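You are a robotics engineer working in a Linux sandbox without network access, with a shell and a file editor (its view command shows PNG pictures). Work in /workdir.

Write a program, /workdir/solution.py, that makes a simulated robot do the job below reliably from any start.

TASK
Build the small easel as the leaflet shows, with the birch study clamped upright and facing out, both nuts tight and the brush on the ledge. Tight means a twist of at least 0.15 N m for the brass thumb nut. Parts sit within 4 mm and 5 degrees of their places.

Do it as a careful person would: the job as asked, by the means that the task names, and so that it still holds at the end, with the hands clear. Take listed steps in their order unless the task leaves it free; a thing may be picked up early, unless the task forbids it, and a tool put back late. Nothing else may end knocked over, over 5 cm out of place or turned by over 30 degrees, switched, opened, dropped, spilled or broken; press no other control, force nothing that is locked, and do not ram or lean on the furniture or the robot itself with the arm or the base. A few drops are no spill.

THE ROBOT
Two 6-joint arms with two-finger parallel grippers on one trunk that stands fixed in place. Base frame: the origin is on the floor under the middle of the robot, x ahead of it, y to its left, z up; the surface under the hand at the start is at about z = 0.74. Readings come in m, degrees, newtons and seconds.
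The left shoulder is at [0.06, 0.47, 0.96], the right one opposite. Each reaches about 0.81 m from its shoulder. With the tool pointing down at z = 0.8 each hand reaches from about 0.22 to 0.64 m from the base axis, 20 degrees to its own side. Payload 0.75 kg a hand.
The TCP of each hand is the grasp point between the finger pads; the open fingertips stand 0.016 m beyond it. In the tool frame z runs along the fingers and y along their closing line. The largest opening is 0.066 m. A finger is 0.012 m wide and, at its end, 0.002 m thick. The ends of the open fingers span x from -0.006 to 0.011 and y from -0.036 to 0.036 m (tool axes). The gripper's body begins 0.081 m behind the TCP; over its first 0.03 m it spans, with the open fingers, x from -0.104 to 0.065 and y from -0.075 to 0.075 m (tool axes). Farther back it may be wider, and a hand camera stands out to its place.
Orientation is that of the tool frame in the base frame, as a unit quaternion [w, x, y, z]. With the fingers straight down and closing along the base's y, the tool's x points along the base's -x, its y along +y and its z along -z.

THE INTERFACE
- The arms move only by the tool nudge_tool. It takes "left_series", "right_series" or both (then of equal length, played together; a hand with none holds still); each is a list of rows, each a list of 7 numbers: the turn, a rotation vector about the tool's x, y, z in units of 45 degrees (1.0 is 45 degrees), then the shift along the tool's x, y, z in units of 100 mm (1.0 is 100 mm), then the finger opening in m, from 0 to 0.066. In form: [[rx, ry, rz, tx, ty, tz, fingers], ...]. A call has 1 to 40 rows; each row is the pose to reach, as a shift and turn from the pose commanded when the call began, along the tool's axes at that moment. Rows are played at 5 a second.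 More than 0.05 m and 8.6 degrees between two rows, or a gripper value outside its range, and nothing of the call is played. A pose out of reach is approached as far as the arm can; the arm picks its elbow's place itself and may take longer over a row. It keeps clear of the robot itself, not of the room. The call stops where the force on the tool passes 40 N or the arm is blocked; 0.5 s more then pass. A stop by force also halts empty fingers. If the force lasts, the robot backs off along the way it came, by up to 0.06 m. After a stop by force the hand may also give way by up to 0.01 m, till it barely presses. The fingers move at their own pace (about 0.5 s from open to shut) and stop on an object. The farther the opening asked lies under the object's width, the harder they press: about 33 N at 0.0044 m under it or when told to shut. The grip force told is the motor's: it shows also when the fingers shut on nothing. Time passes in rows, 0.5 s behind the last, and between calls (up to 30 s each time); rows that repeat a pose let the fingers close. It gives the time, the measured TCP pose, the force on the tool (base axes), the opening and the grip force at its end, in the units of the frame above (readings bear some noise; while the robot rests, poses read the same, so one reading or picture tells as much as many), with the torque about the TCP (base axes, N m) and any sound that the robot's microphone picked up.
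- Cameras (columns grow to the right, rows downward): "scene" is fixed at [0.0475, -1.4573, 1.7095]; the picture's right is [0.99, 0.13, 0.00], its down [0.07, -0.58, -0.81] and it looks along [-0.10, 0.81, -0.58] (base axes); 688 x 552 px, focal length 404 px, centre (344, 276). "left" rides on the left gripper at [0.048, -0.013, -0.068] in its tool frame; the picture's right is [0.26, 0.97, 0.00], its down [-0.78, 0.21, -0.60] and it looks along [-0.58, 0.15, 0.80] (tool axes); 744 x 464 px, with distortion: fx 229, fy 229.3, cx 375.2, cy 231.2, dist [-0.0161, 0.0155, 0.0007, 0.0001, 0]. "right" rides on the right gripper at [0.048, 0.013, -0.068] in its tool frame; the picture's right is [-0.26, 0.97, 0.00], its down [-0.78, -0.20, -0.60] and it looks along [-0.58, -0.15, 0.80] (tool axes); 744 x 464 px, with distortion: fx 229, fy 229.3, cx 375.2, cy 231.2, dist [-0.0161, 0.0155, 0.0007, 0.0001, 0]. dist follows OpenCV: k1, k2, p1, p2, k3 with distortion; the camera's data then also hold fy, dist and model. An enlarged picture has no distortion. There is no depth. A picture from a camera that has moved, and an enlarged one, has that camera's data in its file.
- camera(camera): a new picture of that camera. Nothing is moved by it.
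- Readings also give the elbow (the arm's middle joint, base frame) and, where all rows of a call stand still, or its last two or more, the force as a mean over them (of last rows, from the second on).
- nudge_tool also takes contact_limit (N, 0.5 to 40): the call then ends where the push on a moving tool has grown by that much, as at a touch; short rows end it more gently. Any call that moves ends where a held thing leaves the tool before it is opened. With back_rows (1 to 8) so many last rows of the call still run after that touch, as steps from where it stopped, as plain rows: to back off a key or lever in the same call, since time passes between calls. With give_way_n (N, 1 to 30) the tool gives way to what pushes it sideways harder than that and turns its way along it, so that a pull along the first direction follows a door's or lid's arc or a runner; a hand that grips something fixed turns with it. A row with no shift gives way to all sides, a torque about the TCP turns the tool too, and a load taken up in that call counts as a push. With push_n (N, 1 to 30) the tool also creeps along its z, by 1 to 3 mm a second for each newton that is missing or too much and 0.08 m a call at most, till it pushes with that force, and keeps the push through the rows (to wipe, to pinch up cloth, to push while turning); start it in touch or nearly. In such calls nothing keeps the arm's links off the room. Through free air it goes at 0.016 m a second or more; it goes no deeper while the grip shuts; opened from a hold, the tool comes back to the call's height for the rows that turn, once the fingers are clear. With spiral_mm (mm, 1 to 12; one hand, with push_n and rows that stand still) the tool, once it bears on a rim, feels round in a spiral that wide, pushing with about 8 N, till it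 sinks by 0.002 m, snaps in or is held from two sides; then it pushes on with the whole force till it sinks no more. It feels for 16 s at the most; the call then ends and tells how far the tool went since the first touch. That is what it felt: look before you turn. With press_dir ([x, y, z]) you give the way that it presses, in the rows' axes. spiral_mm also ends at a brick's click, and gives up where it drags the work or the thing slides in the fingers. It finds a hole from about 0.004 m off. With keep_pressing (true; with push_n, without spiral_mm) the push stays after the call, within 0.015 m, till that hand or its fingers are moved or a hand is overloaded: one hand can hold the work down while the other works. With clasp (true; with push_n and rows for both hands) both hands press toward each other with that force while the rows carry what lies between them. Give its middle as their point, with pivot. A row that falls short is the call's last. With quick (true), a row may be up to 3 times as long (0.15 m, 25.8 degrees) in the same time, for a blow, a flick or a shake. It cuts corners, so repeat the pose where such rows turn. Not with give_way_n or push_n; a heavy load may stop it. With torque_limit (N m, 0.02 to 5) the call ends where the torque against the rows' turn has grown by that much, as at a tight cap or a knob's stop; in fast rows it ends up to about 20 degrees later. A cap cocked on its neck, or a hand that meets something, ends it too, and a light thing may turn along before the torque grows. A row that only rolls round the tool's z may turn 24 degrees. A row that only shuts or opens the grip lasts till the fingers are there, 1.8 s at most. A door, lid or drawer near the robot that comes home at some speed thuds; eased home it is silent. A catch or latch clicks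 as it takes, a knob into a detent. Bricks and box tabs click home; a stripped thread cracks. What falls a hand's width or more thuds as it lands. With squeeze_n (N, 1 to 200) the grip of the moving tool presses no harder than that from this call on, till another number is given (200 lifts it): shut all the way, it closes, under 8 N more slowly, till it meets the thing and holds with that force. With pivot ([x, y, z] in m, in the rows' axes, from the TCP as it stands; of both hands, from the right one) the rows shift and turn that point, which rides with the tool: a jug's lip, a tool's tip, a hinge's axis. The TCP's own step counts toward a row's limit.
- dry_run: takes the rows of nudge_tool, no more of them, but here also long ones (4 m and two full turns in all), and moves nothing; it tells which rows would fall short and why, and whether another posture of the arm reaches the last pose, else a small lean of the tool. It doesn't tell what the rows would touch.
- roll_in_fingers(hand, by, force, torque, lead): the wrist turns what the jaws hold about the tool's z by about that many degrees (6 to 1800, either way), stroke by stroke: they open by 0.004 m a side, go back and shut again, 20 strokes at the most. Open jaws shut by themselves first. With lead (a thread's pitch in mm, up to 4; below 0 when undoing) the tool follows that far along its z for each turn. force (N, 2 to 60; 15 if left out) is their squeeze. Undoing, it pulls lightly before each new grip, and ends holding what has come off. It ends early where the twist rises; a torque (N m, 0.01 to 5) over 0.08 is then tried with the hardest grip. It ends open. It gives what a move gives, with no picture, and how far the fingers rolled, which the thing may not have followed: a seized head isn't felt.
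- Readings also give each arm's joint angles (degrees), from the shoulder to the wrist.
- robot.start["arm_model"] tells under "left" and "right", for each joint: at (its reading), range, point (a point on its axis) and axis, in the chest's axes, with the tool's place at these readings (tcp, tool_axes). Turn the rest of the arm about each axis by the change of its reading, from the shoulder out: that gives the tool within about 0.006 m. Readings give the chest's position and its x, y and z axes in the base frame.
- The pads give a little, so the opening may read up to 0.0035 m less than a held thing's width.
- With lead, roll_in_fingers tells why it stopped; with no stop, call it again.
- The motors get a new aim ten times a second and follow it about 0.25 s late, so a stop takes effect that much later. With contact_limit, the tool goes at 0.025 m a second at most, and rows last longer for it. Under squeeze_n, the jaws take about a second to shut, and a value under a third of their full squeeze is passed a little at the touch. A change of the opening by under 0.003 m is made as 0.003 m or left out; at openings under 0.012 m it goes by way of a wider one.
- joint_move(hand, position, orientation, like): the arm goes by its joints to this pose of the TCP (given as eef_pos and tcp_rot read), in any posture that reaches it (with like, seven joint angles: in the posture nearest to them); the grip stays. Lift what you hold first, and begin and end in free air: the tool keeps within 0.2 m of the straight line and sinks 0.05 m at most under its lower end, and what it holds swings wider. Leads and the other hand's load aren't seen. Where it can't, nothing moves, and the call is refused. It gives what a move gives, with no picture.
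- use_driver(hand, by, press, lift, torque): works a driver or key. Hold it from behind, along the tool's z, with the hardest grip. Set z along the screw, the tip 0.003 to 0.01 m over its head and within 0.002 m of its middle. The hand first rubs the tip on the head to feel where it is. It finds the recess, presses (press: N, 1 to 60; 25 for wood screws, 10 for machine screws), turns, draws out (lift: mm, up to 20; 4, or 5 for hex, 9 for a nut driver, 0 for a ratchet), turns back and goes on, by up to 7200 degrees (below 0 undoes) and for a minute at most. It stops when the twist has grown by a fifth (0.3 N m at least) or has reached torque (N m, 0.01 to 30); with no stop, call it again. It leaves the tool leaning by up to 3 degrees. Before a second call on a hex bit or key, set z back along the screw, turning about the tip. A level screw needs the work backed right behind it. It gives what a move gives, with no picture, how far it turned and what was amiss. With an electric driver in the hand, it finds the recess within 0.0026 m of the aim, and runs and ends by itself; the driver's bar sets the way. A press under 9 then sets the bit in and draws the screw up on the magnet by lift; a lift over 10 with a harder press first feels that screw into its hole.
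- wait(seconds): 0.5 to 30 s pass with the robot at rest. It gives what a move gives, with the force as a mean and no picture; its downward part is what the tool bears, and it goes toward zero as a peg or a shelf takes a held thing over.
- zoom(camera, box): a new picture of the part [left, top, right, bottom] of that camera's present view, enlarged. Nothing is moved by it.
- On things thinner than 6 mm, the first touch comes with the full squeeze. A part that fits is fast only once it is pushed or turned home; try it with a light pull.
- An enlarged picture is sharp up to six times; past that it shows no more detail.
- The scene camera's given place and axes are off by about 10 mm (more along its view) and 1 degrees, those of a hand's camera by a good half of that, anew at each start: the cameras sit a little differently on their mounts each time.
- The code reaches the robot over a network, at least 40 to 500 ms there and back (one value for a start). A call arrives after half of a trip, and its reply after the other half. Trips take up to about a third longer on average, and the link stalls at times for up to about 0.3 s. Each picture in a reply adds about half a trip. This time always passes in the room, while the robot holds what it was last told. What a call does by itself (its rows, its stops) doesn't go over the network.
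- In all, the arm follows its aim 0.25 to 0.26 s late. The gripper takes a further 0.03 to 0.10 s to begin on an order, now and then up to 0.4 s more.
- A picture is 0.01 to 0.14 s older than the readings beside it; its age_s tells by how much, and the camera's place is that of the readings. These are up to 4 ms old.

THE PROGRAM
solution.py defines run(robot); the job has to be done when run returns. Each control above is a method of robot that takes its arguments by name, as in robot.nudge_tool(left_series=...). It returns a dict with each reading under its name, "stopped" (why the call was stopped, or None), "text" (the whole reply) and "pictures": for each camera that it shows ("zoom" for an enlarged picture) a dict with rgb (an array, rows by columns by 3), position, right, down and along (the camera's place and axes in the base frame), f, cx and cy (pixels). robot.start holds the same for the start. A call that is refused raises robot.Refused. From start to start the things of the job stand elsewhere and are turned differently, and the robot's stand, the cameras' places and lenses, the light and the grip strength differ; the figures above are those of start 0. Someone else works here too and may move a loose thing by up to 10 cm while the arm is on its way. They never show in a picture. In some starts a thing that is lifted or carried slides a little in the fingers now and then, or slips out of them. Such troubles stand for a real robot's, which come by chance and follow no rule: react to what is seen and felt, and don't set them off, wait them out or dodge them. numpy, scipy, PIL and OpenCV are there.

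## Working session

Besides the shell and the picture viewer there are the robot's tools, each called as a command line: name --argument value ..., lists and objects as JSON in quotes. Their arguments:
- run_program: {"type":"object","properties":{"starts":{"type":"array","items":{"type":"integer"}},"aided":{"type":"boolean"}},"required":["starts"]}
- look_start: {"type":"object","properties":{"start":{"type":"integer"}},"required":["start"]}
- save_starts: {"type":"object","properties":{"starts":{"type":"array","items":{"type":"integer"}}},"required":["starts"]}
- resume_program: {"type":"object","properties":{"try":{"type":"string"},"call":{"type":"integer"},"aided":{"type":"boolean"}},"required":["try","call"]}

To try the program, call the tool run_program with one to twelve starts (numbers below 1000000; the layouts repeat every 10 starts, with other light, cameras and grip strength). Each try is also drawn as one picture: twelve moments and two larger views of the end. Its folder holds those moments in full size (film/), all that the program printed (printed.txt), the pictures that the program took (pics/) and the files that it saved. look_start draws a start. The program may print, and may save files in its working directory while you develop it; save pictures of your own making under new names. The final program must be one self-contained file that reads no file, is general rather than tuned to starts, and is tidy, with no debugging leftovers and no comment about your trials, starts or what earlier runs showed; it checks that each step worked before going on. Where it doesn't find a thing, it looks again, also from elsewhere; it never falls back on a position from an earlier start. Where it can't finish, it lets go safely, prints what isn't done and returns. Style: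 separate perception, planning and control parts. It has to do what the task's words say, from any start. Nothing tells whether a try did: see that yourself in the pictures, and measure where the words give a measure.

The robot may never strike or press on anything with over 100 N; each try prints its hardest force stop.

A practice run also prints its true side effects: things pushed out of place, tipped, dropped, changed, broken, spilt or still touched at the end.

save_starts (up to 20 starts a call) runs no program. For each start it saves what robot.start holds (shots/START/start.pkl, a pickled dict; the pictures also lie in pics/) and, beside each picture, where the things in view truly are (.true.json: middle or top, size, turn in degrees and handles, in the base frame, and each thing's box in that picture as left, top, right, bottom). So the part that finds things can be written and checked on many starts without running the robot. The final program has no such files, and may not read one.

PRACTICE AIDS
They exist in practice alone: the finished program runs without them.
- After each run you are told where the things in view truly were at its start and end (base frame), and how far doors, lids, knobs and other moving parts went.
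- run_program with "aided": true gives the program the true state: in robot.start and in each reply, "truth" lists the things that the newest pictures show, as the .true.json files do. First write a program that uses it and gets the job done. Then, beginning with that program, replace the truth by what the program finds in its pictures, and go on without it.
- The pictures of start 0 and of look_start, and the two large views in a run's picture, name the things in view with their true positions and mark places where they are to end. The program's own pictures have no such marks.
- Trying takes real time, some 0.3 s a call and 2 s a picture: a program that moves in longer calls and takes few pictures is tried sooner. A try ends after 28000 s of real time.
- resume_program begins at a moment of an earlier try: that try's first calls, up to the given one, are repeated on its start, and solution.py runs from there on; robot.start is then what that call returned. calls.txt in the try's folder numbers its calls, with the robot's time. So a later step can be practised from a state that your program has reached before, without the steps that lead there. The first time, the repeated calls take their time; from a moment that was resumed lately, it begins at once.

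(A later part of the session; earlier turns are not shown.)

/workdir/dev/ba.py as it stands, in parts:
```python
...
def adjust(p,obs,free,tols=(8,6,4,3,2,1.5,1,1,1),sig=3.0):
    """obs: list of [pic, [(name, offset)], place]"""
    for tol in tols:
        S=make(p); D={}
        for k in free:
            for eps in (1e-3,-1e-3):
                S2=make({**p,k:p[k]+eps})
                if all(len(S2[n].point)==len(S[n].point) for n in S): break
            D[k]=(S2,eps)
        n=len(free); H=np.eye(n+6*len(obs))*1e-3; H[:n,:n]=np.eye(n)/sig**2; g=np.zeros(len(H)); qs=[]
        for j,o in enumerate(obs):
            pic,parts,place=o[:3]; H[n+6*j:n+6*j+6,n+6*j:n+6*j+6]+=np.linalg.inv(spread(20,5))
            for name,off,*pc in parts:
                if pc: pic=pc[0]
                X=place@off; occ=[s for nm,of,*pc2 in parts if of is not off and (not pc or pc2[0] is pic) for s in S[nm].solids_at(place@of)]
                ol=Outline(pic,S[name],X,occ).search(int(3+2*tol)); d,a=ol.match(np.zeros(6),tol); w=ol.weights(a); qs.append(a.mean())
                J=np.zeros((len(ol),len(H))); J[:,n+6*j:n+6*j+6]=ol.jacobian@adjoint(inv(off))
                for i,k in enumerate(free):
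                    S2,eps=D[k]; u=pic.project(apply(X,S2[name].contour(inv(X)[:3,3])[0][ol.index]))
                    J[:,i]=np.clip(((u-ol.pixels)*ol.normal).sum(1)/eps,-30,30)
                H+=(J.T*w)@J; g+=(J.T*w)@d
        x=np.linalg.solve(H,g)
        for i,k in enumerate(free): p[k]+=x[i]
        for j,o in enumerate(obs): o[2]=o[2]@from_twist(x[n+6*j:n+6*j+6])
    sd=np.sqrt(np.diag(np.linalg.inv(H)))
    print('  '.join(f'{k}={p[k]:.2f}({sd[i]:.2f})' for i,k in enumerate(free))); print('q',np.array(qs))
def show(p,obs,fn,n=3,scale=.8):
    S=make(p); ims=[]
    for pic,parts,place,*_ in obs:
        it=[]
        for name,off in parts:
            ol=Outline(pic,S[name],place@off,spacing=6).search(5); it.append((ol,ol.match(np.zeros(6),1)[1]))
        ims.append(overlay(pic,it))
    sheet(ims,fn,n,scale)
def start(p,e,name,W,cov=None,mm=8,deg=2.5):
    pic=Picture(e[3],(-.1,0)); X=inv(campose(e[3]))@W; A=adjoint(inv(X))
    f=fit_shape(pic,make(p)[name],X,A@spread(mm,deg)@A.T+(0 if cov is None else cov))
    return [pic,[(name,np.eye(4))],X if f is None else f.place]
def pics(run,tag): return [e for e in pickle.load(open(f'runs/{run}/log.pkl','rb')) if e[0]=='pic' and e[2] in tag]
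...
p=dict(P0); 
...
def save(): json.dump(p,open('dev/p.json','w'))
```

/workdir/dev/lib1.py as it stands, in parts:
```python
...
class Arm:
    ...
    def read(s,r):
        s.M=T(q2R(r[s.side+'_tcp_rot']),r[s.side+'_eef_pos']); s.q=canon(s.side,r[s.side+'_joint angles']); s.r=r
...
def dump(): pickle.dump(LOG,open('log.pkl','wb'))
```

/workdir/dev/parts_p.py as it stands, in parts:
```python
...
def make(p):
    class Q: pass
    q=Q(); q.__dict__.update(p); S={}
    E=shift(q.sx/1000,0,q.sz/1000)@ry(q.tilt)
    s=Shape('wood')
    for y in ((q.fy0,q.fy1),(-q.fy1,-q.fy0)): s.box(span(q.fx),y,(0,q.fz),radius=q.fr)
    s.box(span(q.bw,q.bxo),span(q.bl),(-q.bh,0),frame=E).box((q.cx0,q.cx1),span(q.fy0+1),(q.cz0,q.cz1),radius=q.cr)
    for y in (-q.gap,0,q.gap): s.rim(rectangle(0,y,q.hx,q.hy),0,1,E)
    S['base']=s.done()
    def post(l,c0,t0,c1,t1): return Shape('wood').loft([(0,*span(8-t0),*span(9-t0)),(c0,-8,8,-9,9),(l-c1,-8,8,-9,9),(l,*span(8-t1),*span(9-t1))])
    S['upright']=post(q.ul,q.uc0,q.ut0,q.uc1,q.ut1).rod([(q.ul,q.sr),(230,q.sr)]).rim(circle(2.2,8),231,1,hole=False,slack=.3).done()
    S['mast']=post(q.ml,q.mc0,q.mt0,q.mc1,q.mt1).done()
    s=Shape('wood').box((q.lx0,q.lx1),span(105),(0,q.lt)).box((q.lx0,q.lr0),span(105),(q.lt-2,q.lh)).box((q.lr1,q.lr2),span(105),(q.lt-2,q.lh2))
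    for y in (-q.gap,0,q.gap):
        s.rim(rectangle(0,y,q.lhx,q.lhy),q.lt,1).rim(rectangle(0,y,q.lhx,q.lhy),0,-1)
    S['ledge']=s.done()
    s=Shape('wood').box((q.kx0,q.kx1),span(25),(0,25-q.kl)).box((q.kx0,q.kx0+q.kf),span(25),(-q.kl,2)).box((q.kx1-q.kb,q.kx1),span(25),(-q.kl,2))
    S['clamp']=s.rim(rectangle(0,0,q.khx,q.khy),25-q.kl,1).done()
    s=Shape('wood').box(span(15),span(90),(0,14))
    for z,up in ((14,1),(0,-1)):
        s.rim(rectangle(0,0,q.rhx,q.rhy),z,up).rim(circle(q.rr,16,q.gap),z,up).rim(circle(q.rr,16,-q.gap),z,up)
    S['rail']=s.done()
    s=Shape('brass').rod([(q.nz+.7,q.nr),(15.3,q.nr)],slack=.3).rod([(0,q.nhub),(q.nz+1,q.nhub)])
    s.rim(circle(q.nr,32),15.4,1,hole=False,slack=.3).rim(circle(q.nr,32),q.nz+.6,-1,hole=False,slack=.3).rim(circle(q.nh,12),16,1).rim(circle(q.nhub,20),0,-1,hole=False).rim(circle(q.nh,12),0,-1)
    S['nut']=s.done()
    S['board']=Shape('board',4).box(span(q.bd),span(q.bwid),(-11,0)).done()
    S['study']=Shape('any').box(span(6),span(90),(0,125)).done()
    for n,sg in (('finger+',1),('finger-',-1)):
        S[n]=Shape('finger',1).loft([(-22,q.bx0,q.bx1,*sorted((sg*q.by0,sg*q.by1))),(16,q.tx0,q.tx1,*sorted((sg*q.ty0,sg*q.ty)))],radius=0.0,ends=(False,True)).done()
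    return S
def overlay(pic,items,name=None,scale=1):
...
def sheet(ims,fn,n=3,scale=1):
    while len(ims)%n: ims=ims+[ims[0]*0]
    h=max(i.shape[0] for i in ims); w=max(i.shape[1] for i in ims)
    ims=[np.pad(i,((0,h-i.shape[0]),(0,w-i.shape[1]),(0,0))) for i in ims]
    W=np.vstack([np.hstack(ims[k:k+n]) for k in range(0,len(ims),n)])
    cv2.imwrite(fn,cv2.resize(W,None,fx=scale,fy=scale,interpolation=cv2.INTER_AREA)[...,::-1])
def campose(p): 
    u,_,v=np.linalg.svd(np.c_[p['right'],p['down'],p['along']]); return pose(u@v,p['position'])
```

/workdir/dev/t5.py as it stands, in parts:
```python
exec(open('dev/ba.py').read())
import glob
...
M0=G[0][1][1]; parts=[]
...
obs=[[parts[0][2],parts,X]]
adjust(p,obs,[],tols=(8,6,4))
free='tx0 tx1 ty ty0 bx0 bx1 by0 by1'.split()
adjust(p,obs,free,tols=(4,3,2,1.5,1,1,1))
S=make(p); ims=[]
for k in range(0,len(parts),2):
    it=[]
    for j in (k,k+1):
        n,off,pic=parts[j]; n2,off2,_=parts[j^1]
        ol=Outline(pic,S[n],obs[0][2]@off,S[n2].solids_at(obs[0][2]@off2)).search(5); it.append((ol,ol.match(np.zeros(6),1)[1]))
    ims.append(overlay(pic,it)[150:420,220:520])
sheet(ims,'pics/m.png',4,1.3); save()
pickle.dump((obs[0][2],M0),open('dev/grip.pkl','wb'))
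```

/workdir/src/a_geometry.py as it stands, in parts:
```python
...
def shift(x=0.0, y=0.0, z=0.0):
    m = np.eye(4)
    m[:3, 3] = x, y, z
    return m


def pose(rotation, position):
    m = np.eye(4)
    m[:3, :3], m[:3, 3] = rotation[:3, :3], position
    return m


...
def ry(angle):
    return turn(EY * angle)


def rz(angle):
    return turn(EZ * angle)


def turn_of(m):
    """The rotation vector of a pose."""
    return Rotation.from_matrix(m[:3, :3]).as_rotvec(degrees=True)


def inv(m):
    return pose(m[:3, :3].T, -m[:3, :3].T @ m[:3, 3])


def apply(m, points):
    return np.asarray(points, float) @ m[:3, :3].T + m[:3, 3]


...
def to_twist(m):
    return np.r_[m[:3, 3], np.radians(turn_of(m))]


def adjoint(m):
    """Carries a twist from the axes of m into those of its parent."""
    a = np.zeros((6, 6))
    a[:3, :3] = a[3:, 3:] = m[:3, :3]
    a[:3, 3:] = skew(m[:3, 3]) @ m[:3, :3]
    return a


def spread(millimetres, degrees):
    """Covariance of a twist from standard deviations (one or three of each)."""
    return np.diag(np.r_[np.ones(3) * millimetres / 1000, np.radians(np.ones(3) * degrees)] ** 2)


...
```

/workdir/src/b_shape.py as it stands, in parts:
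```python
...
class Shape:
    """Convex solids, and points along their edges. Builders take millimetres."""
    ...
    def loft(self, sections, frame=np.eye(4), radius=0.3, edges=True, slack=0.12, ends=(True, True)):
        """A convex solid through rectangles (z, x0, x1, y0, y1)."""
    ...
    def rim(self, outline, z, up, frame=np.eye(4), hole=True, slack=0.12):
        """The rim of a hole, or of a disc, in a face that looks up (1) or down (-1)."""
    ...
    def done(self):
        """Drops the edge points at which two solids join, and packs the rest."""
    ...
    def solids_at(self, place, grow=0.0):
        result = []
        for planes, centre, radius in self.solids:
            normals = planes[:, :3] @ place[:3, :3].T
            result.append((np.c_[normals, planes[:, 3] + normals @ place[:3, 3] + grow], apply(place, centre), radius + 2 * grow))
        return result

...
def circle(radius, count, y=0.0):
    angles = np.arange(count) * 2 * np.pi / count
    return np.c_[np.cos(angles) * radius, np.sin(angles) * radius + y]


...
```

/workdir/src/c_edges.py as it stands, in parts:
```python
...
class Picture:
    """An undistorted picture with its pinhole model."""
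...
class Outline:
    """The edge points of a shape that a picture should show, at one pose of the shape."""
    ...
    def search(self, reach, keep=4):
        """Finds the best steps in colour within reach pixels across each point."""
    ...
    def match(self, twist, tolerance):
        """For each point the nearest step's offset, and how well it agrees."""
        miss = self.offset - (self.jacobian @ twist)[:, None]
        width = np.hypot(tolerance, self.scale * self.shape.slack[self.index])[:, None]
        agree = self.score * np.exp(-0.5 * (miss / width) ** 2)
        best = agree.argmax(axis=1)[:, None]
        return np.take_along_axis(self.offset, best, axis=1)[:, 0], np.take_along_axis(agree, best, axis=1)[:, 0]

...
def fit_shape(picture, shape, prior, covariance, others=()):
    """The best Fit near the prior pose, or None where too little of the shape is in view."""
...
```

View /workdir/pics/m.png

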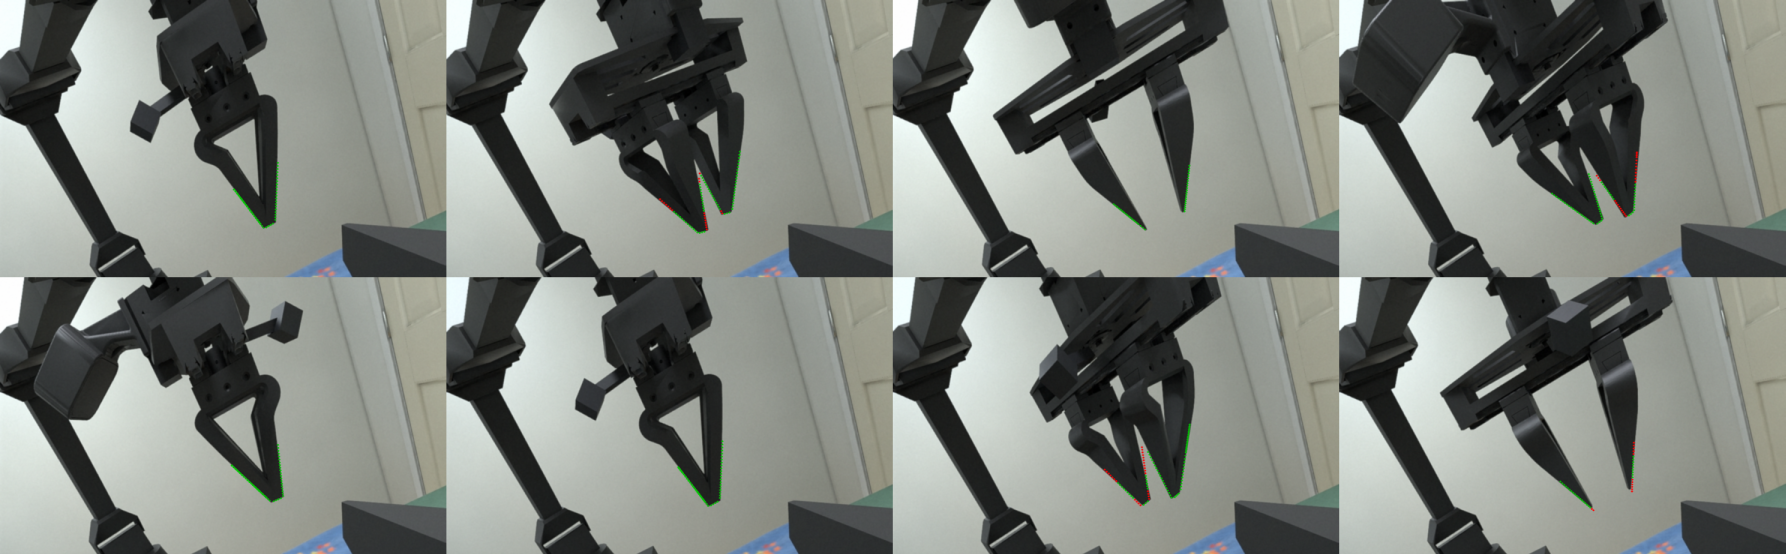

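```bash
cd /workdir && python3 - <<'EOF'
s=open('dev/ba.py').read()
s=s.replace("ol=Outline(pic,S[name],X,occ).search(int(3+2*tol));","ol=Outline(pic,S[name],X,occ)\n                if len(ol)<2: continue\n                ol.search(int(3+2*tol));")
s=s.replace("def show(","""def showparts(p,o,crop=None):
    S=make(p); ims=[]; done=[]
    for _,_,pic in o[1]:
        if any(pic is d for d in done): continue
        done.append(pic); it=[]; here=[a for a in o[1] if a[2] is pic]
        for a in here:
            ol=Outline(pic,S[a[0]],o[2]@a[1],[s for b in here if b is not a for s in S[b[0]].solids_at(o[2]@b[1])])
            if len(ol)>1: it.append((ol,ol.search(5).match(np.zeros(6),1)[1]))
        im=overlay(pic,it); ims.append(im if crop is None else im[crop[1]:crop[3],crop[0]:crop[2]])
    return ims
def show(""")
open('dev/ba.py','w').write(s)
s=open('dev/t5.py').read()
s=s[:s.index("free='tx0")]+'''free='tx0 tx1 ty ty0 bx0 bx1 by0 by1'.split()
adjust(p,obs,free,tols=(4,3,2,1.5,1))
def jaws(w):
    q=type('Q',(),p); s=Shape('finger',1)
    for sg in (1,-1): s.loft([(-22,q.bx0,q.bx1,*sorted((sg*(q.by0+w/2),sg*(q.by1+w/2)))),(16,q.tx0,q.tx1,*sorted((sg*(q.ty0+w/2),sg*(q.ty+w/2))))],radius=0,ends=(False,True))
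    return s.done()
NOM={}
for side in ('left','right'):
    E=[e for e in pics('007_start5',['fing']) if e[1]==side][:4]
    X=inv(campose(E[0][3]))@E[0][4]; NOM[side]=X; A=adjoint(inv(X)); pl=[Picture(e[3],(.05,0)) for e in E]
    f=fit_shape(pl[0],jaws(66),X,A@spread(np.array([3,3,6]),.7)@A.T); print(side,f.quality)
    obs.append([pl[0],[(n,shift(0,sg*e[6]/2,0),pic) for e,pic in zip(E,pl) for n,sg in (('finger+',1),('finger-',-1))],f.place])
adjust(p,obs[1:],[],tols=(6,4,3))
adjust(p,obs,free,tols=(4,3,2,1.5,1,1,1))
for o,side in zip(obs[1:],NOM): print(side,to_twist(NOM[side]@inv(o[2]))*[1e3,1e3,1e3,57.3,57.3,57.3])
sheet(showparts(p,obs[0],(220,150,520,420))[:6]+showparts(p,obs[1],(220,120,520,390))[::2]+showparts(p,obs[2],(220,120,520,390))[:4],'pics/m.png',6,1); save()
pickle.dump((obs[0][2],M0),open('dev/grip.pkl','wb'))
'''
open('dev/t5.py','w').write(s)
EOF
python3 dev/t5.py
```

```text
83.92553810816025 [-8.01 -6.78 -6.51  0.74  2.99  0.11]

q [0.83 0.94 0.65 0.76 0.75 0.72 0.88 0.78 0.68 0.72 0.89 0.72 0.81]
tx0=-2.28(0.28)  tx1=14.14(0.51)  ty=12.39(0.93)  ty0=10.42(0.86)  bx0=-17.12(0.28)  bx1=21.78(0.51)  by0=14.33(0.85)  by1=29.48(0.93)
q [0.   0.42 0.66 0.55 0.83 0.84 0.8  0.89 0.98 0.   0.   0.68 0.55 0.47 0.7  0.52]
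left 0.808656453348982
right 0.7870789042088945

q [0.52 0.41 0.8  0.62 0.58 0.62 0.44 0.08 0.29 0.55 0.49 0.79 0.4  0.51 0.18 0.43]
tx0=-0.99(0.16)  tx1=8.66(0.16)  ty=2.01(0.22)  ty0=0.36(0.10)  bx0=-16.94(0.19)  bx1=16.71(0.19)  by0=5.57(0.19)  by1=18.94(0.23)
q [0.   0.56 0.71 0.56 0.65 0.68 0.94 0.94 0.86 0.   0.   0.64 0.54 0.45 0.63 0.46 0.87 0.63 0.91 0.56 0.71 0.47 0.54 0.76 0.46 0.56 0.66 0.51 0.23 0.48 0.48
 0.44]
left [ 0.46 -2.44 -5.02 -0.12  0.   -0.18]
right [ 3.06 -5.49 12.33 -0.86 -3.33 -0.77]
```

View /workdir/pics/m.png

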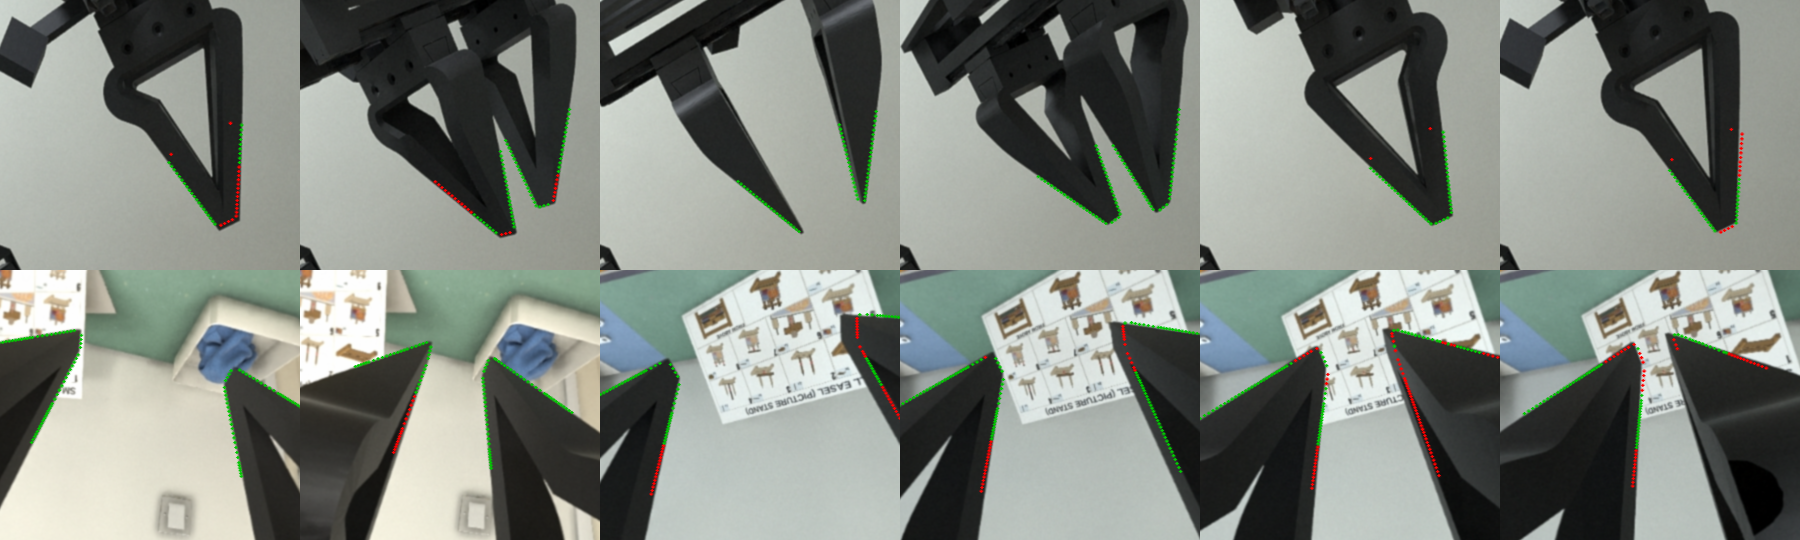

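```bash
cd /workdir && cat > dev/t6.py <<'EOF'
exec(open('dev/ba.py').read())
def jaws(w):
    q=type('Q',(),p); s=Shape('finger',1)
    for sg in (1,-1): s.loft([(-22,q.bx0,q.bx1,*sorted((sg*(q.by0+w/2),sg*(q.by1+w/2)))),(16,q.tx0,q.tx1,*sorted((sg*(q.ty0+w/2),sg*(q.ty+w/2))))],radius=0,ends=(False,True))
    return s.done()
def tcp(r,side):
    q=r[side+'_tcp_rot']; return pose(Rotation.from_quat(q[1:]+q[:1]).as_matrix(),r[side+'_eef_pos'])
free='tx0 tx1 ty ty0 bx0 bx1 by0 by1'.split()
data=[]
for side in ('left','right'):
    E=[e for e in pics('007_start5',['fing']) if e[1]==side][:4]
    data.append((side,inv(campose(E[0][3]))@E[0][4],[(Picture(e[3],(.05,0)),e[6]) for e in E]))
for k in (0,1,2,3,4,6,7,8,9):
    r=pickle.load(open(f'shots/{k}/start.pkl','rb'))
    for side in ('left','right'):
        data.append((side,inv(campose(r['pictures'][side]))@tcp(r,side),[(Picture(r['pictures'][side],(0,0)),r[side+'_width'])]))
for rep in range(2):
    obs=[]
    for side,X,pl in data:
        A=adjoint(inv(X)); f=fit_shape(pl[0][0],jaws(66),X,A@spread(np.array([3,3,7]),.8)@A.T)
        obs.append([pl[0][0],[(n,shift(0,sg*w/2,0),pic) for pic,w in pl for n,sg in (('finger+',1),('finger-',-1))],f.place]); print(round(f.quality,2),end=' ')
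    adjust(p,obs,free,tols=(3,2,1.5,1,1),sig=.5)
for o,(side,X,_) in zip(obs,data): print(side,to_twist(X@inv(o[2]))*[1e3,1e3,1e3,57.3,57.3,57.3],inv(X)[:3,3]*1000,turn_of(inv(X)))
c=(200,120,540,420)
sheet(showparts(p,obs[0],c)+showparts(p,obs[1],c)+[showparts(p,o,c)[0] for o in obs[2:9]],'pics/m.png',5,1); save()
EOF
python3 dev/t6.py
```

```text
0.92 0.95 0.93 0.94 0.94 0.89 0.93 0.93 0.93 0.91 0.9 0.92 0.88 0.89 0.95 0.92 0.94 0.96 0.92 0.88 tx0=-1.17(0.34)  tx1=8.69(0.33)  ty=1.47(0.23)  ty0=-0.14(0.09)  bx0=-15.72(0.38)  bx1=15.65(0.33)  by0=3.82(0.14)  by1=18.78(0.38)
q [0.99 0.99 1.   0.97 0.99 0.99 0.98 0.99 0.98 0.99 0.99 0.99 0.86 0.99 0.97 0.98 1.   0.97 0.97 0.99 1.   1.   0.85 0.93 0.98 0.98 0.97 1.   0.97 0.97 0.94
 0.93 1.   0.92 0.96 0.98 0.96 0.93 0.95 0.99 1.   1.   0.97 0.97 1.   0.99 0.96 0.99 0.98 0.98 0.95 0.95]
0.99 0.99 0.98 0.97 0.99 0.93 0.98 0.98 0.95 0.93 0.94 0.96 0.93 0.96 0.99 0.97 0.99 0.97 0.98 0.95 tx0=-1.30(0.34)  tx1=8.59(0.33)  ty=1.49(0.23)  ty0=-0.13(0.09)  bx0=-15.58(0.38)  bx1=15.75(0.34)  by0=3.79(0.14)  by1=18.72(0.38)
q [0.99 0.99 1.   0.97 0.99 0.99 0.98 0.99 0.99 0.99 0.99 0.99 0.84 0.99 0.92 0.98 1.   0.97 0.97 0.99 1.   1.   0.9  0.97 0.98 0.98 0.97 1.   0.97 0.97 0.94
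 0.93 1.   0.92 0.96 0.98 0.96 0.93 0.95 0.99 1.   1.   0.97 0.97 1.   0.99 0.96 0.99 0.98 0.98 0.95 0.95]
left [-0.23 -1.42 -2.58  0.52  0.35 -0.07] [ 48.89 -13.81 -67.51] [-31.   -23.86  72.41]
right [ 0.67 -1.81  5.93  0.36 -0.36  0.32] [ 46.07  12.01 -67.61] [-25.71 -33.34 100.72]
left [-3.51  3.72 -5.44  0.05  0.36  0.53] [ 48.72 -12.46 -66.61] [-31.2 -24.   72.4]
right [-2.58  5.74 -6.3   0.43 -0.45 -0.38] [ 46.92  11.58 -68.64] [-25.68 -33.4  100.81]
left [-0.3   1.81 -6.43  0.1   0.37 -0.33] [ 48.72 -11.89 -66.87] [-31.29 -23.92  72.39]
right [ 5.51  7.73 -6.22 -0.16 -0.08 -0.12] [ 48.41  11.69 -68.32] [-25.72 -33.3  100.8 ]
left [-1.3  -0.82  4.4   0.34  0.45 -0.42] [ 48.64 -13.79 -66.68] [-31.1  -24.01  72.4 ]
right [-4.28 -4.88 -6.42  0.64 -1.06 -0.61] [ 46.11  12.34 -68.59] [-25.71 -33.36 100.8 ]
left [-0.39  1.57  0.7   0.89  0.47  0.39] [ 48.62 -11.95 -66.8 ] [-31.24 -23.99  72.36]
right [-1.8  -1.42 11.62  0.65  0.07 -0.02] [ 47.67  11.3  -68.47] [-25.79 -33.39 100.89]
left [-2.18  0.06  4.88  1.07  0.64 -0.12] [ 48.68 -11.49 -66.6 ] [-31.23 -23.93  72.45]
right [ 2.39 -3.1   6.12  0.74 -0.39 -0.07] [ 48.21  11.16 -68.34] [-25.72 -33.36 100.77]
left [-3.39 -0.72 -1.44  0.76  0.66 -0.36] [ 48.09 -11.09 -66.57] [-31.22 -23.9   72.46]
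right [ 6.66 -6.03  4.43  0.27 -0.05  0.28] [ 48.57  11.55 -68.54] [-25.75 -33.35 100.87]
left [-1.82  3.75 -6.19  0.71  0.28 -0.69] [ 49.08 -12.3  -66.4 ] [-31.27 -24.    72.38]
right [ 3.44  1.1  -5.74 -0.32  0.19 -0.34] [ 47.03  11.33 -68.65] [-25.7  -33.28 100.84]
left [-2.42 -0.85  6.36 -0.26  0.2  -0.44] [ 48.85 -13.06 -66.72] [-31.09 -23.97  72.36]
right [-3.13  2.34  3.04  0.47 -0.19  0.5 ] [ 46.58  11.64 -68.75] [-25.61 -33.35 100.79]
left [-2.2  -0.67 -3.54  0.2  -0.33 -0.25] [ 48.35 -13.19 -67.  ] [-31.2  -23.97  72.56]
right [ 1.8  -5.22 -4.11  0.19  0.05  0.13] [ 46.73  11.82 -68.43] [-25.7  -33.36 100.91]
```

View /workdir/pics/m.png

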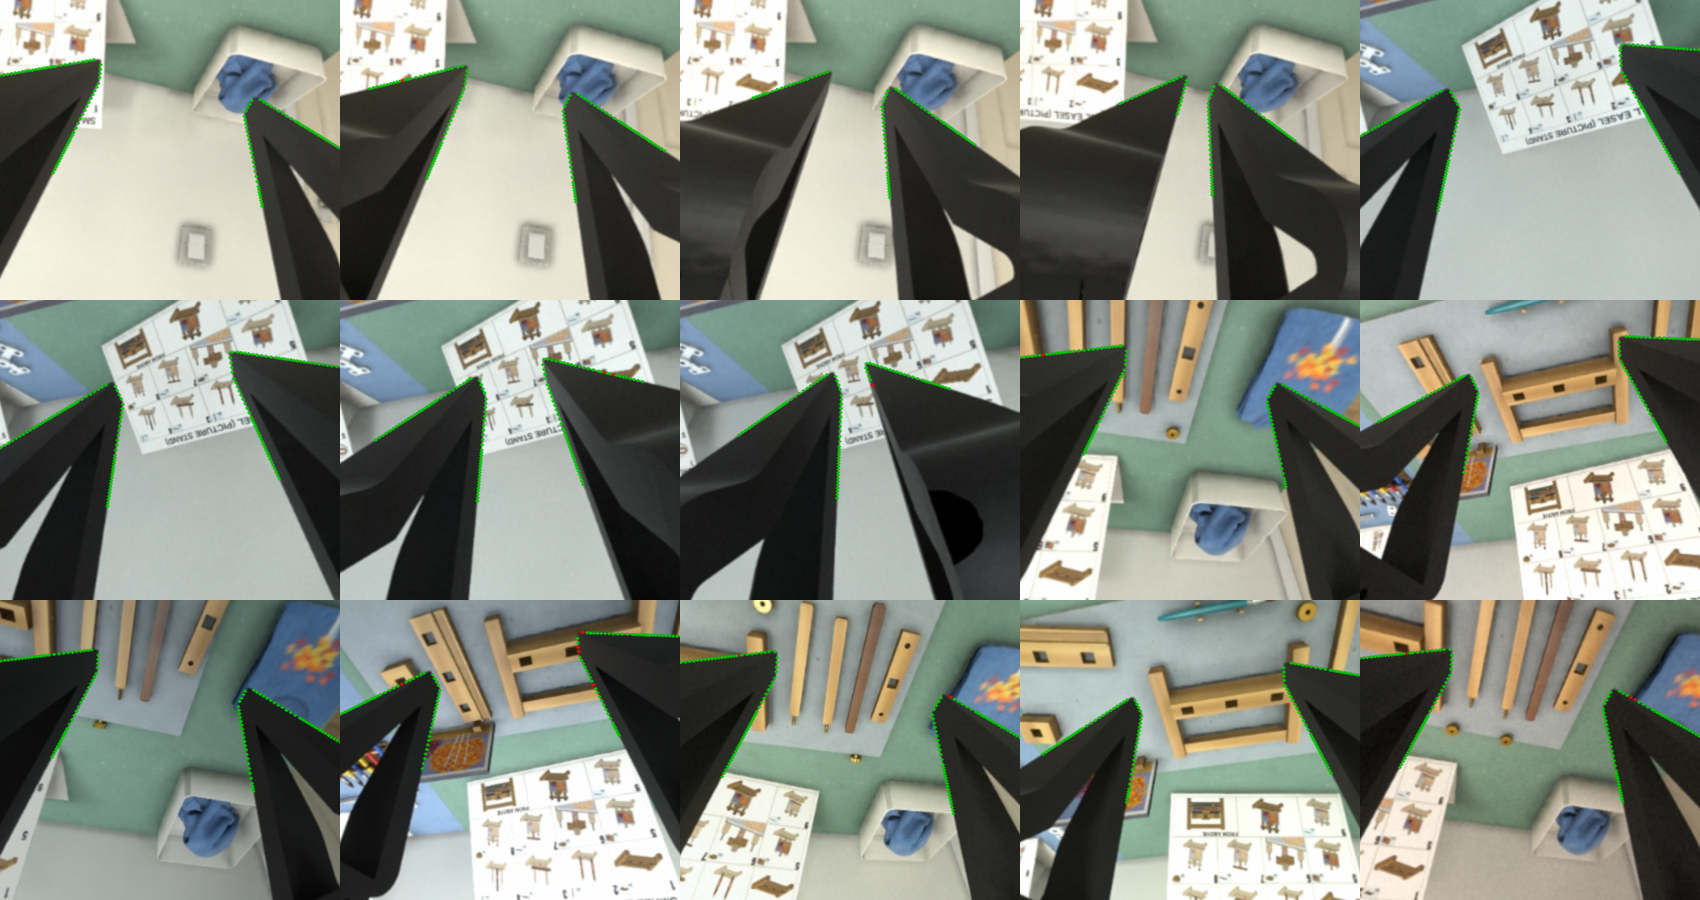

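```bash
cd /workdir && cat > dev/t7.py <<'EOF'
exec(open('dev/ba.py').read())
E=[e for e in pics('006_start5',['posts','foot','stud','rail','nut']) if 'dist' not in e[3]]
print([e[2] for e in E])
sheet([overlay(Picture(e[3]),[],e[2]) for e in E],'pics/m.png',4,.62)
EOF
python3 dev/t7.py
```

```text
['posts', 'posts', 'posts', 'foot', 'foot', 'stud', 'stud', 'rail', 'nut', 'nut']
```

View /workdir/pics/m.png

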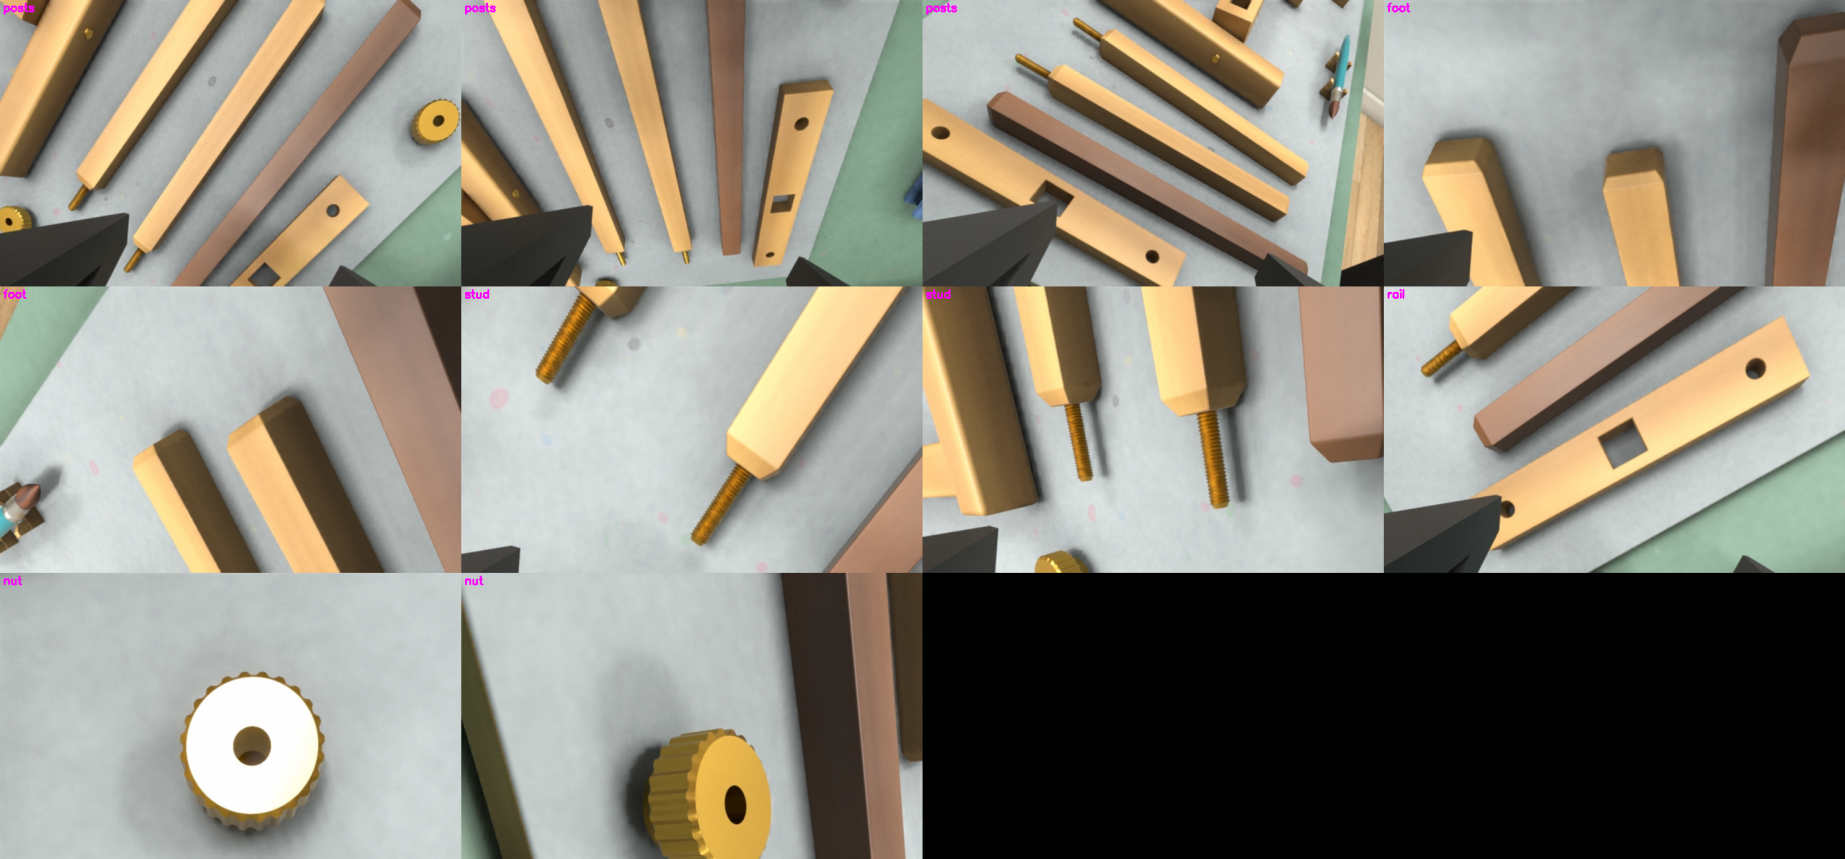

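```bash
cd /workdir && cat >> dev/ba.py <<'EOF'
import copy
def moved(s,M):
    t=copy.copy(s); R=M[:3,:3]; t.point=apply(M,s.point)
    t.direction,t.first,t.second=s.direction@R.T,s.first@R.T,s.second@R.T; t.solids=s.solids_at(M); return t
_make=make; SCENE={}
def make(p):
    S=_make(p)
    for k,(n,M) in SCENE.items(): S[k]=moved(S[n],shift(p.get(k+'x',0)/1e3,p.get(k+'y',0)/1e3,0)@M[0]@rz(p.get(k+'a',0)/2)@M[1])
    return S
def scene_obs(E,keys,tint,first=None):
    obs=[]; S=make(p); corr=np.eye(4)
    for e in E:
        pic=Picture(e[3],tint); X=inv(campose(e[3])); A=adjoint(inv(X))
        big=Shape('wood'); parts=[S[k] for k in keys]
        for a in 'point direction first second radius side slack rank'.split(): setattr(big,a,np.concatenate([getattr(s,a) for s in parts]))
        big.edge=np.concatenate([s.edge+100*i for i,s in enumerate(parts)]); big.solids=sum((s.solids for s in parts),[])
        f=fit_shape(pic,big,X,A@spread(7,2)@A.T); print(round(f.quality,2),end=' ')
        obs.append([pic,[(k,np.eye(4),pic) for k in keys],f.place])
    return obs
EOF
python3 - <<'EOF'
s=open('/workdir/dev/parts_p.py').read()
s=s.replace("s.rim(circle(q.nr,32),15.4,1,hole=False,slack=.3).rim(circle(q.nr,32),q.nz+.6,-1,hole=False,slack=.3)","s.rim(circle(q.nt,32),16,1,hole=False,slack=.15).rim(circle(q.nr,32),q.nz+.6,-1,hole=False,slack=.3)")
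open('/workdir/dev/parts_p.py','w').write(s)
EOF
cat > dev/t7.py <<'EOF'
exec(open('dev/ba.py').read())
E=[e for e in pics('006_start5',['posts','foot','stud','rail','nut']) if 'dist' not in e[3]]
SCENE.update(A=('upright',(shift(.425,.051,.759)@rz(-2),ry(90)@shift(0,0,-.1155))),B=('upright',(shift(.435,.109,.759)@rz(2),ry(90)@shift(0,0,-.1155))),
 C=('mast',(shift(.415,.157,.759)@rz(1),ry(90)@shift(0,0,-.125))),D=('rail',(shift(.476,.202,.751)@rz(88),np.eye(4))),N=('nut',(shift(.325,.214,.751),np.eye(4))),O=('nut',(shift(.582,.014,.751),np.eye(4))),
 E=('base',(shift(.457,-.12,.751),np.eye(4))))
for k in SCENE:
    for a in 'xya': p[k+a]=0
obs=scene_obs(E,'ABCDNOE',(-.03,0))
adjust(p,obs,'Ax Ay Aa Bx By Ba Cx Cy Ca Dx Dy Da Nx Ny'.split(),tols=(5,3,2),sig=.5)
adjust(p,obs,'Ax Ay Aa Bx By Ba Cx Cy Ca Dx Dy Da Nx Ny ul uc0 ut0 uc1 ut1 sr mc0 mt0 mc1 mt1 rhx rhy rr nr nt nh nz'.split(),tols=(5,4,3,2,1.5,1),sig=1)
sheet([showparts(p,o)[0] for o in obs[:9]],'pics/m.png',3,.85); save()
EOF
time python3 dev/t7.py | cut -c1-900 | grep -v '^ '
```

```text
0.63 0.62 0.73 0.59 0.87 0.52 0.51 0.7 0.24 0.55 Ax=-0.14(0.10)  Ay=2.51(0.12)  Aa=0.08(0.12)  Bx=-0.15(0.13)  By=2.04(0.15)  Ba=-0.13(0.11)  Cx=-0.06(0.16)  Cy=2.24(0.17)  Ca=-0.37(0.12)  Dx=-0.09(0.20)  Dy=1.89(0.16)  Da=-0.87(0.12)  Nx=3.78(0.25)  Ny=2.75(0.23)
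q [0.75 0.9  0.83 0.66 0.19 0.23 0.43 0.92 0.71 0.64 0.91 0.76 0.29 0.93 0.96 0.83 0.78 0.58 0.76 0.78 0.35 0.93 0.95 0.82 0.73 0.81 0.27 0.79 0.76 0.81 0.69
Ax=-0.10(0.14)  Ay=3.59(0.15)  Aa=0.07(0.15)  Bx=-0.04(0.18)  By=3.60(0.18)  Ba=-0.07(0.14)  Cx=-0.39(0.24)  Cy=3.91(0.21)  Ca=-0.13(0.15)  Dx=-0.35(0.28)  Dy=3.74(0.19)  Da=-0.89(0.15)  Nx=3.83(0.33)  Ny=4.34(0.30)  ul=205.00(0.10)  uc0=3.19(0.20)  ut0=1.74(0.08)  uc1=5.03(0.17)  ut1=3.13(0.13)  sr=2.66(0.04)  mc0=4.29(0.38)  mt0=3.19(0.14)  mc1=5.18(0.26)  mt1=3.03(0.19)  rhx=8.83(0.07)  rhy=9.83(0.06)  rr=4.58(0.04)  nr=10.55(0.12)  nt=10.64(0.09)  nh=2.60(0.07)  nz=3.68(0.29)
q [0.61 0.85 0.83 0.67 0.2  0.15 0.26 0.84 0.72 0.59 0.92 0.41 0.13 0.78 0.94 0.82 0.75 0.58 0.78 0.84 0.44 0.96 0.97 0.85 0.79 0.91 0.36 0.52 0.59 0.76 0.35
real	0m12.217s
user	0m16.770s
sys	0m0.188s
```

View /workdir/pics/m.png

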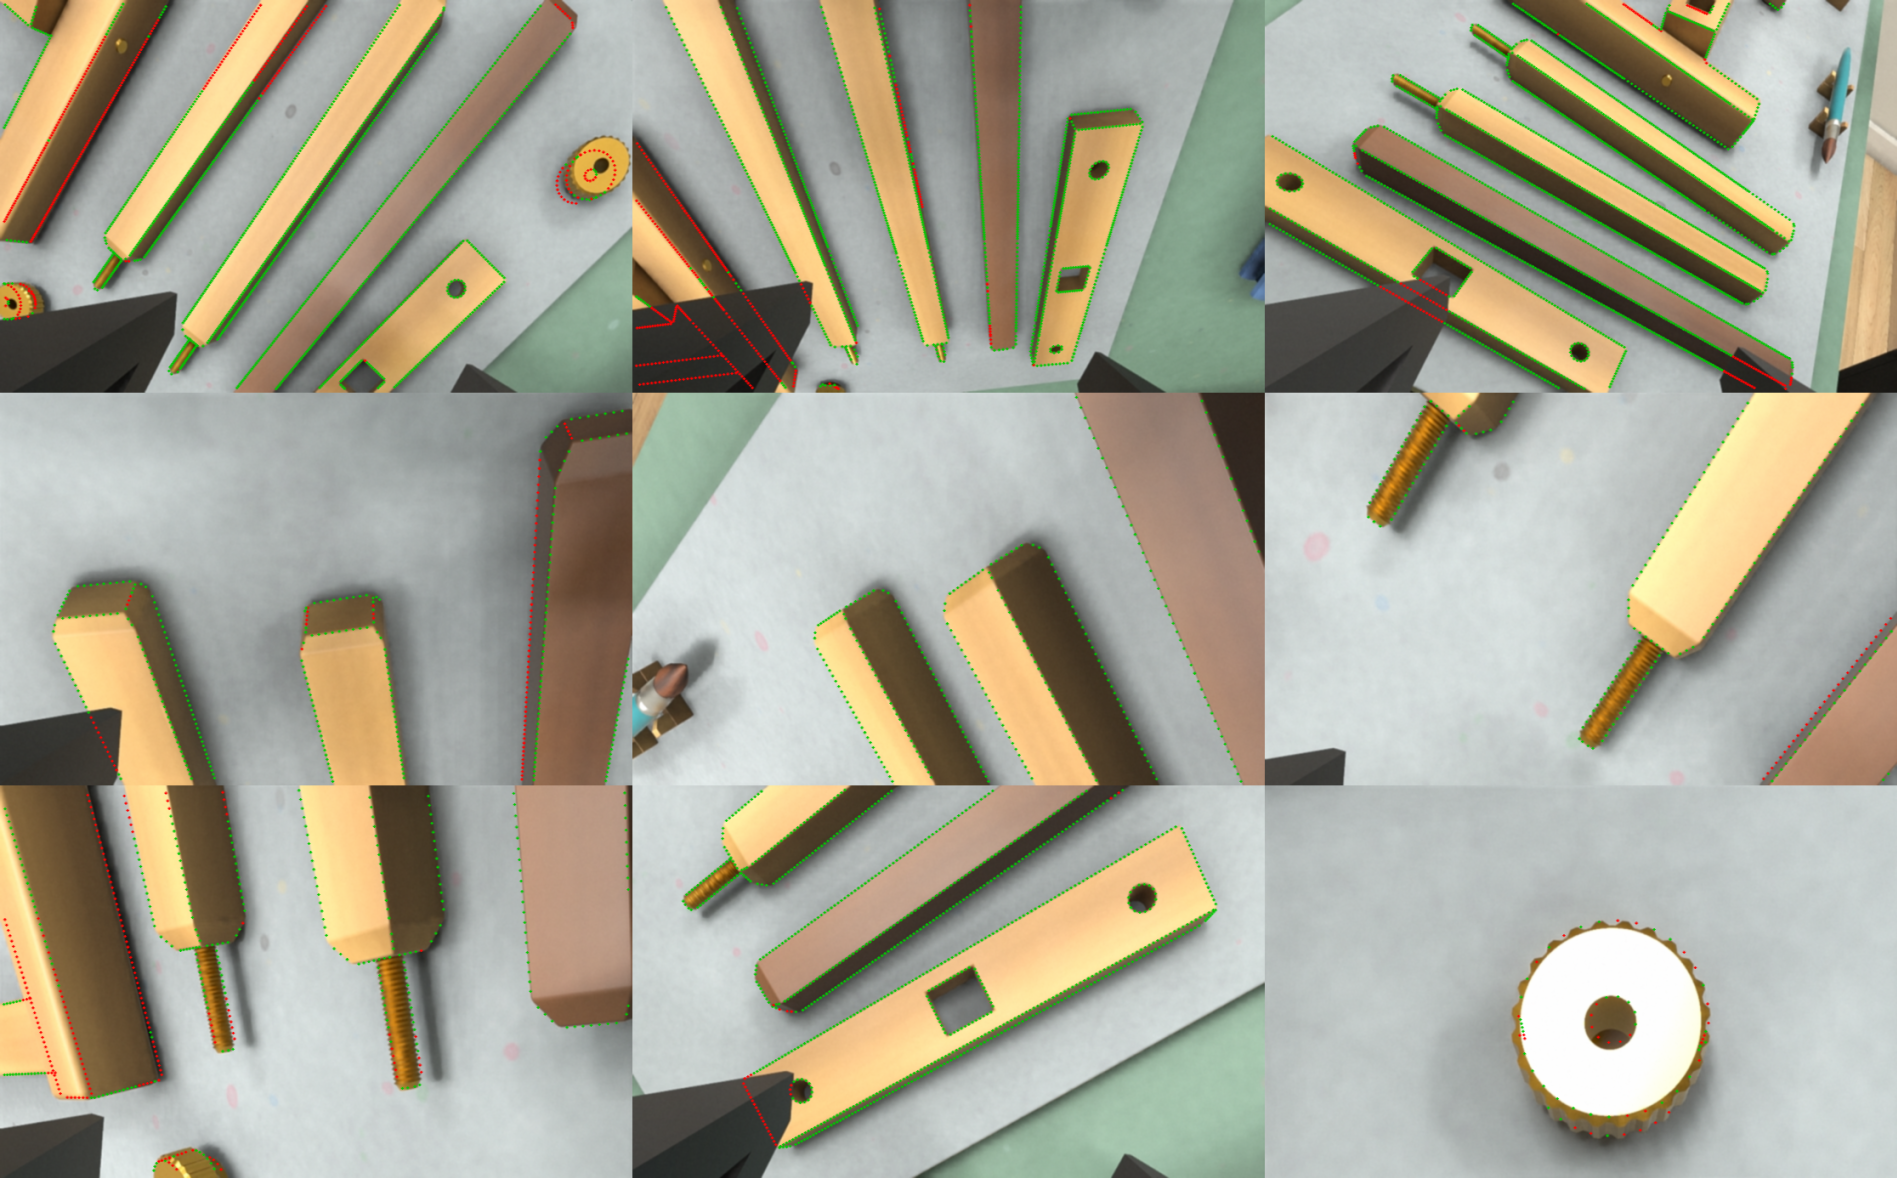

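```bash
cd /workdir && cat > dev/t7.py <<'EOF'
exec(open('dev/ba.py').read())
E=[e for e in pics('006_start5',['posts','foot','stud','rail','nut']) if 'dist' not in e[3]]
print([(t['name'][:12],t['centre'],t['size']) for t in E[0][7]['things'] if 'nut' in t['name']] if isinstance(E[0][7],dict) else [(t['name'][:12],t['centre'],t['size']) for t in E[0][7] if 'nut' in t['name']])
SCENE.update(A=('upright',(shift(.425,.051,.759)@rz(-2),ry(90)@shift(0,0,-.1155))),B=('upright',(shift(.435,.109,.759)@rz(2),ry(90)@shift(0,0,-.1155))),
 C=('mast',(shift(.415,.157,.759)@rz(1),ry(90)@shift(0,0,-.125))),D=('rail',(shift(.476,.202,.751)@rz(87.6),np.eye(4))),N=('nut',(shift(.325,.214,.751),np.eye(4))),O=('nut',(shift(.582,.014,.751),np.eye(4))),
 E=('base',(shift(.457,-.12,.751),np.eye(4))))
for k in SCENE:
    for a in 'xya': p[k+a]=0
p.update(nr=12.1,nt=11.3,nh=3,mc0=5,mt0=3,mc1=5,mt1=3,uc1=5,ut1=3)
obs=scene_obs(E[:8],'ABCD',(-.03,0))
adjust(p,obs,'Ax Aa Bx Ba Cx Ca Dx Dy Da ul uc0 ut0 uc1 ut1 sr mc0 mt0 mc1 mt1 rhx rhy rr'.split(),tols=(5,4,3,2,1.5,1),sig=1)
for o,e in zip(obs,E):
    o[1]+=[(k,np.eye(4),o[0]) for k in 'NOE']; print(to_twist(inv(campose(e[3]))@inv(o[2]))*[1e3,1e3,1e3,57.3,57.3,57.3],e[3]['f'],e[3]['cx'],e[3]['cy'])
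sheet([showparts(p,o)[0] for o in [obs[k] for k in (0,1,2,6)]],'pics/m.png',2,1.2); save()
EOF
time python3 dev/t7.py | cut -c1-900 | grep -v '^ '
```

```text
[('brass thumb ', [0.582, 0.014, 0.759], [0.025, 0.025, 0.016]), ('brass thumb ', [0.325, 0.214, 0.759], [0.025, 0.025, 0.016])]
0.89 0.84 0.88 0.63 0.91 0.72 0.87 0.81 Ax=0.83(0.53)  Aa=0.89(0.30)  Bx=0.39(0.50)  Ba=0.95(0.28)  Cx=-0.45(0.51)  Ca=0.97(0.26)  Dx=-0.81(0.54)  Dy=0.46(0.14)  Da=1.19(0.27)  ul=205.07(0.10)  uc0=3.13(0.19)  ut0=1.77(0.08)  uc1=5.10(0.17)  ut1=3.10(0.12)  sr=2.67(0.04)  mc0=4.90(0.33)  mt0=3.06(0.14)  mc1=5.13(0.26)  mt1=2.97(0.19)  rhx=8.82(0.07)  rhy=9.84(0.06)  rr=4.56(0.04)
q [0.96 0.95 0.82 0.72 0.93 0.83 0.63 0.91 0.96 0.97 0.85 0.8  0.77 0.81 0.45 0.96 0.97 0.83 0.83 0.92 0.33 0.94 0.88 0.93 0.94 0.77 0.83]
[-0.34  1.54 -8.08  1.66 -0.66 -0.84] 511.6 373.6 459.9
[ 1.59 -0.51 -4.73  1.74  0.33 -0.9 ] 499.5 373.6 444.7
[ -4.44  -1.82 -11.37   2.04  -0.7   -0.99] 509.0 382.5 439.9
[ 0.16 -0.06 -4.31  1.45  0.71 -1.07] 827.9 410.8 559.9
[-2.48  2.68 -5.4  -1.22  0.13 -0.77] 938.2 348.2 679.6
[ 0.71  3.29 -7.09  1.85 -0.77 -0.46] 890.7 382.6 622.0
[-0.64  2.09 -9.25 -0.65 -1.21 -0.84] 898.7 412.3 591.9
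[-1.35  2.36 -7.81  1.66 -0.61 -1.03] 584.8 378.9 469.8
real	0m6.568s
user	0m9.055s
sys	0m0.132s
```

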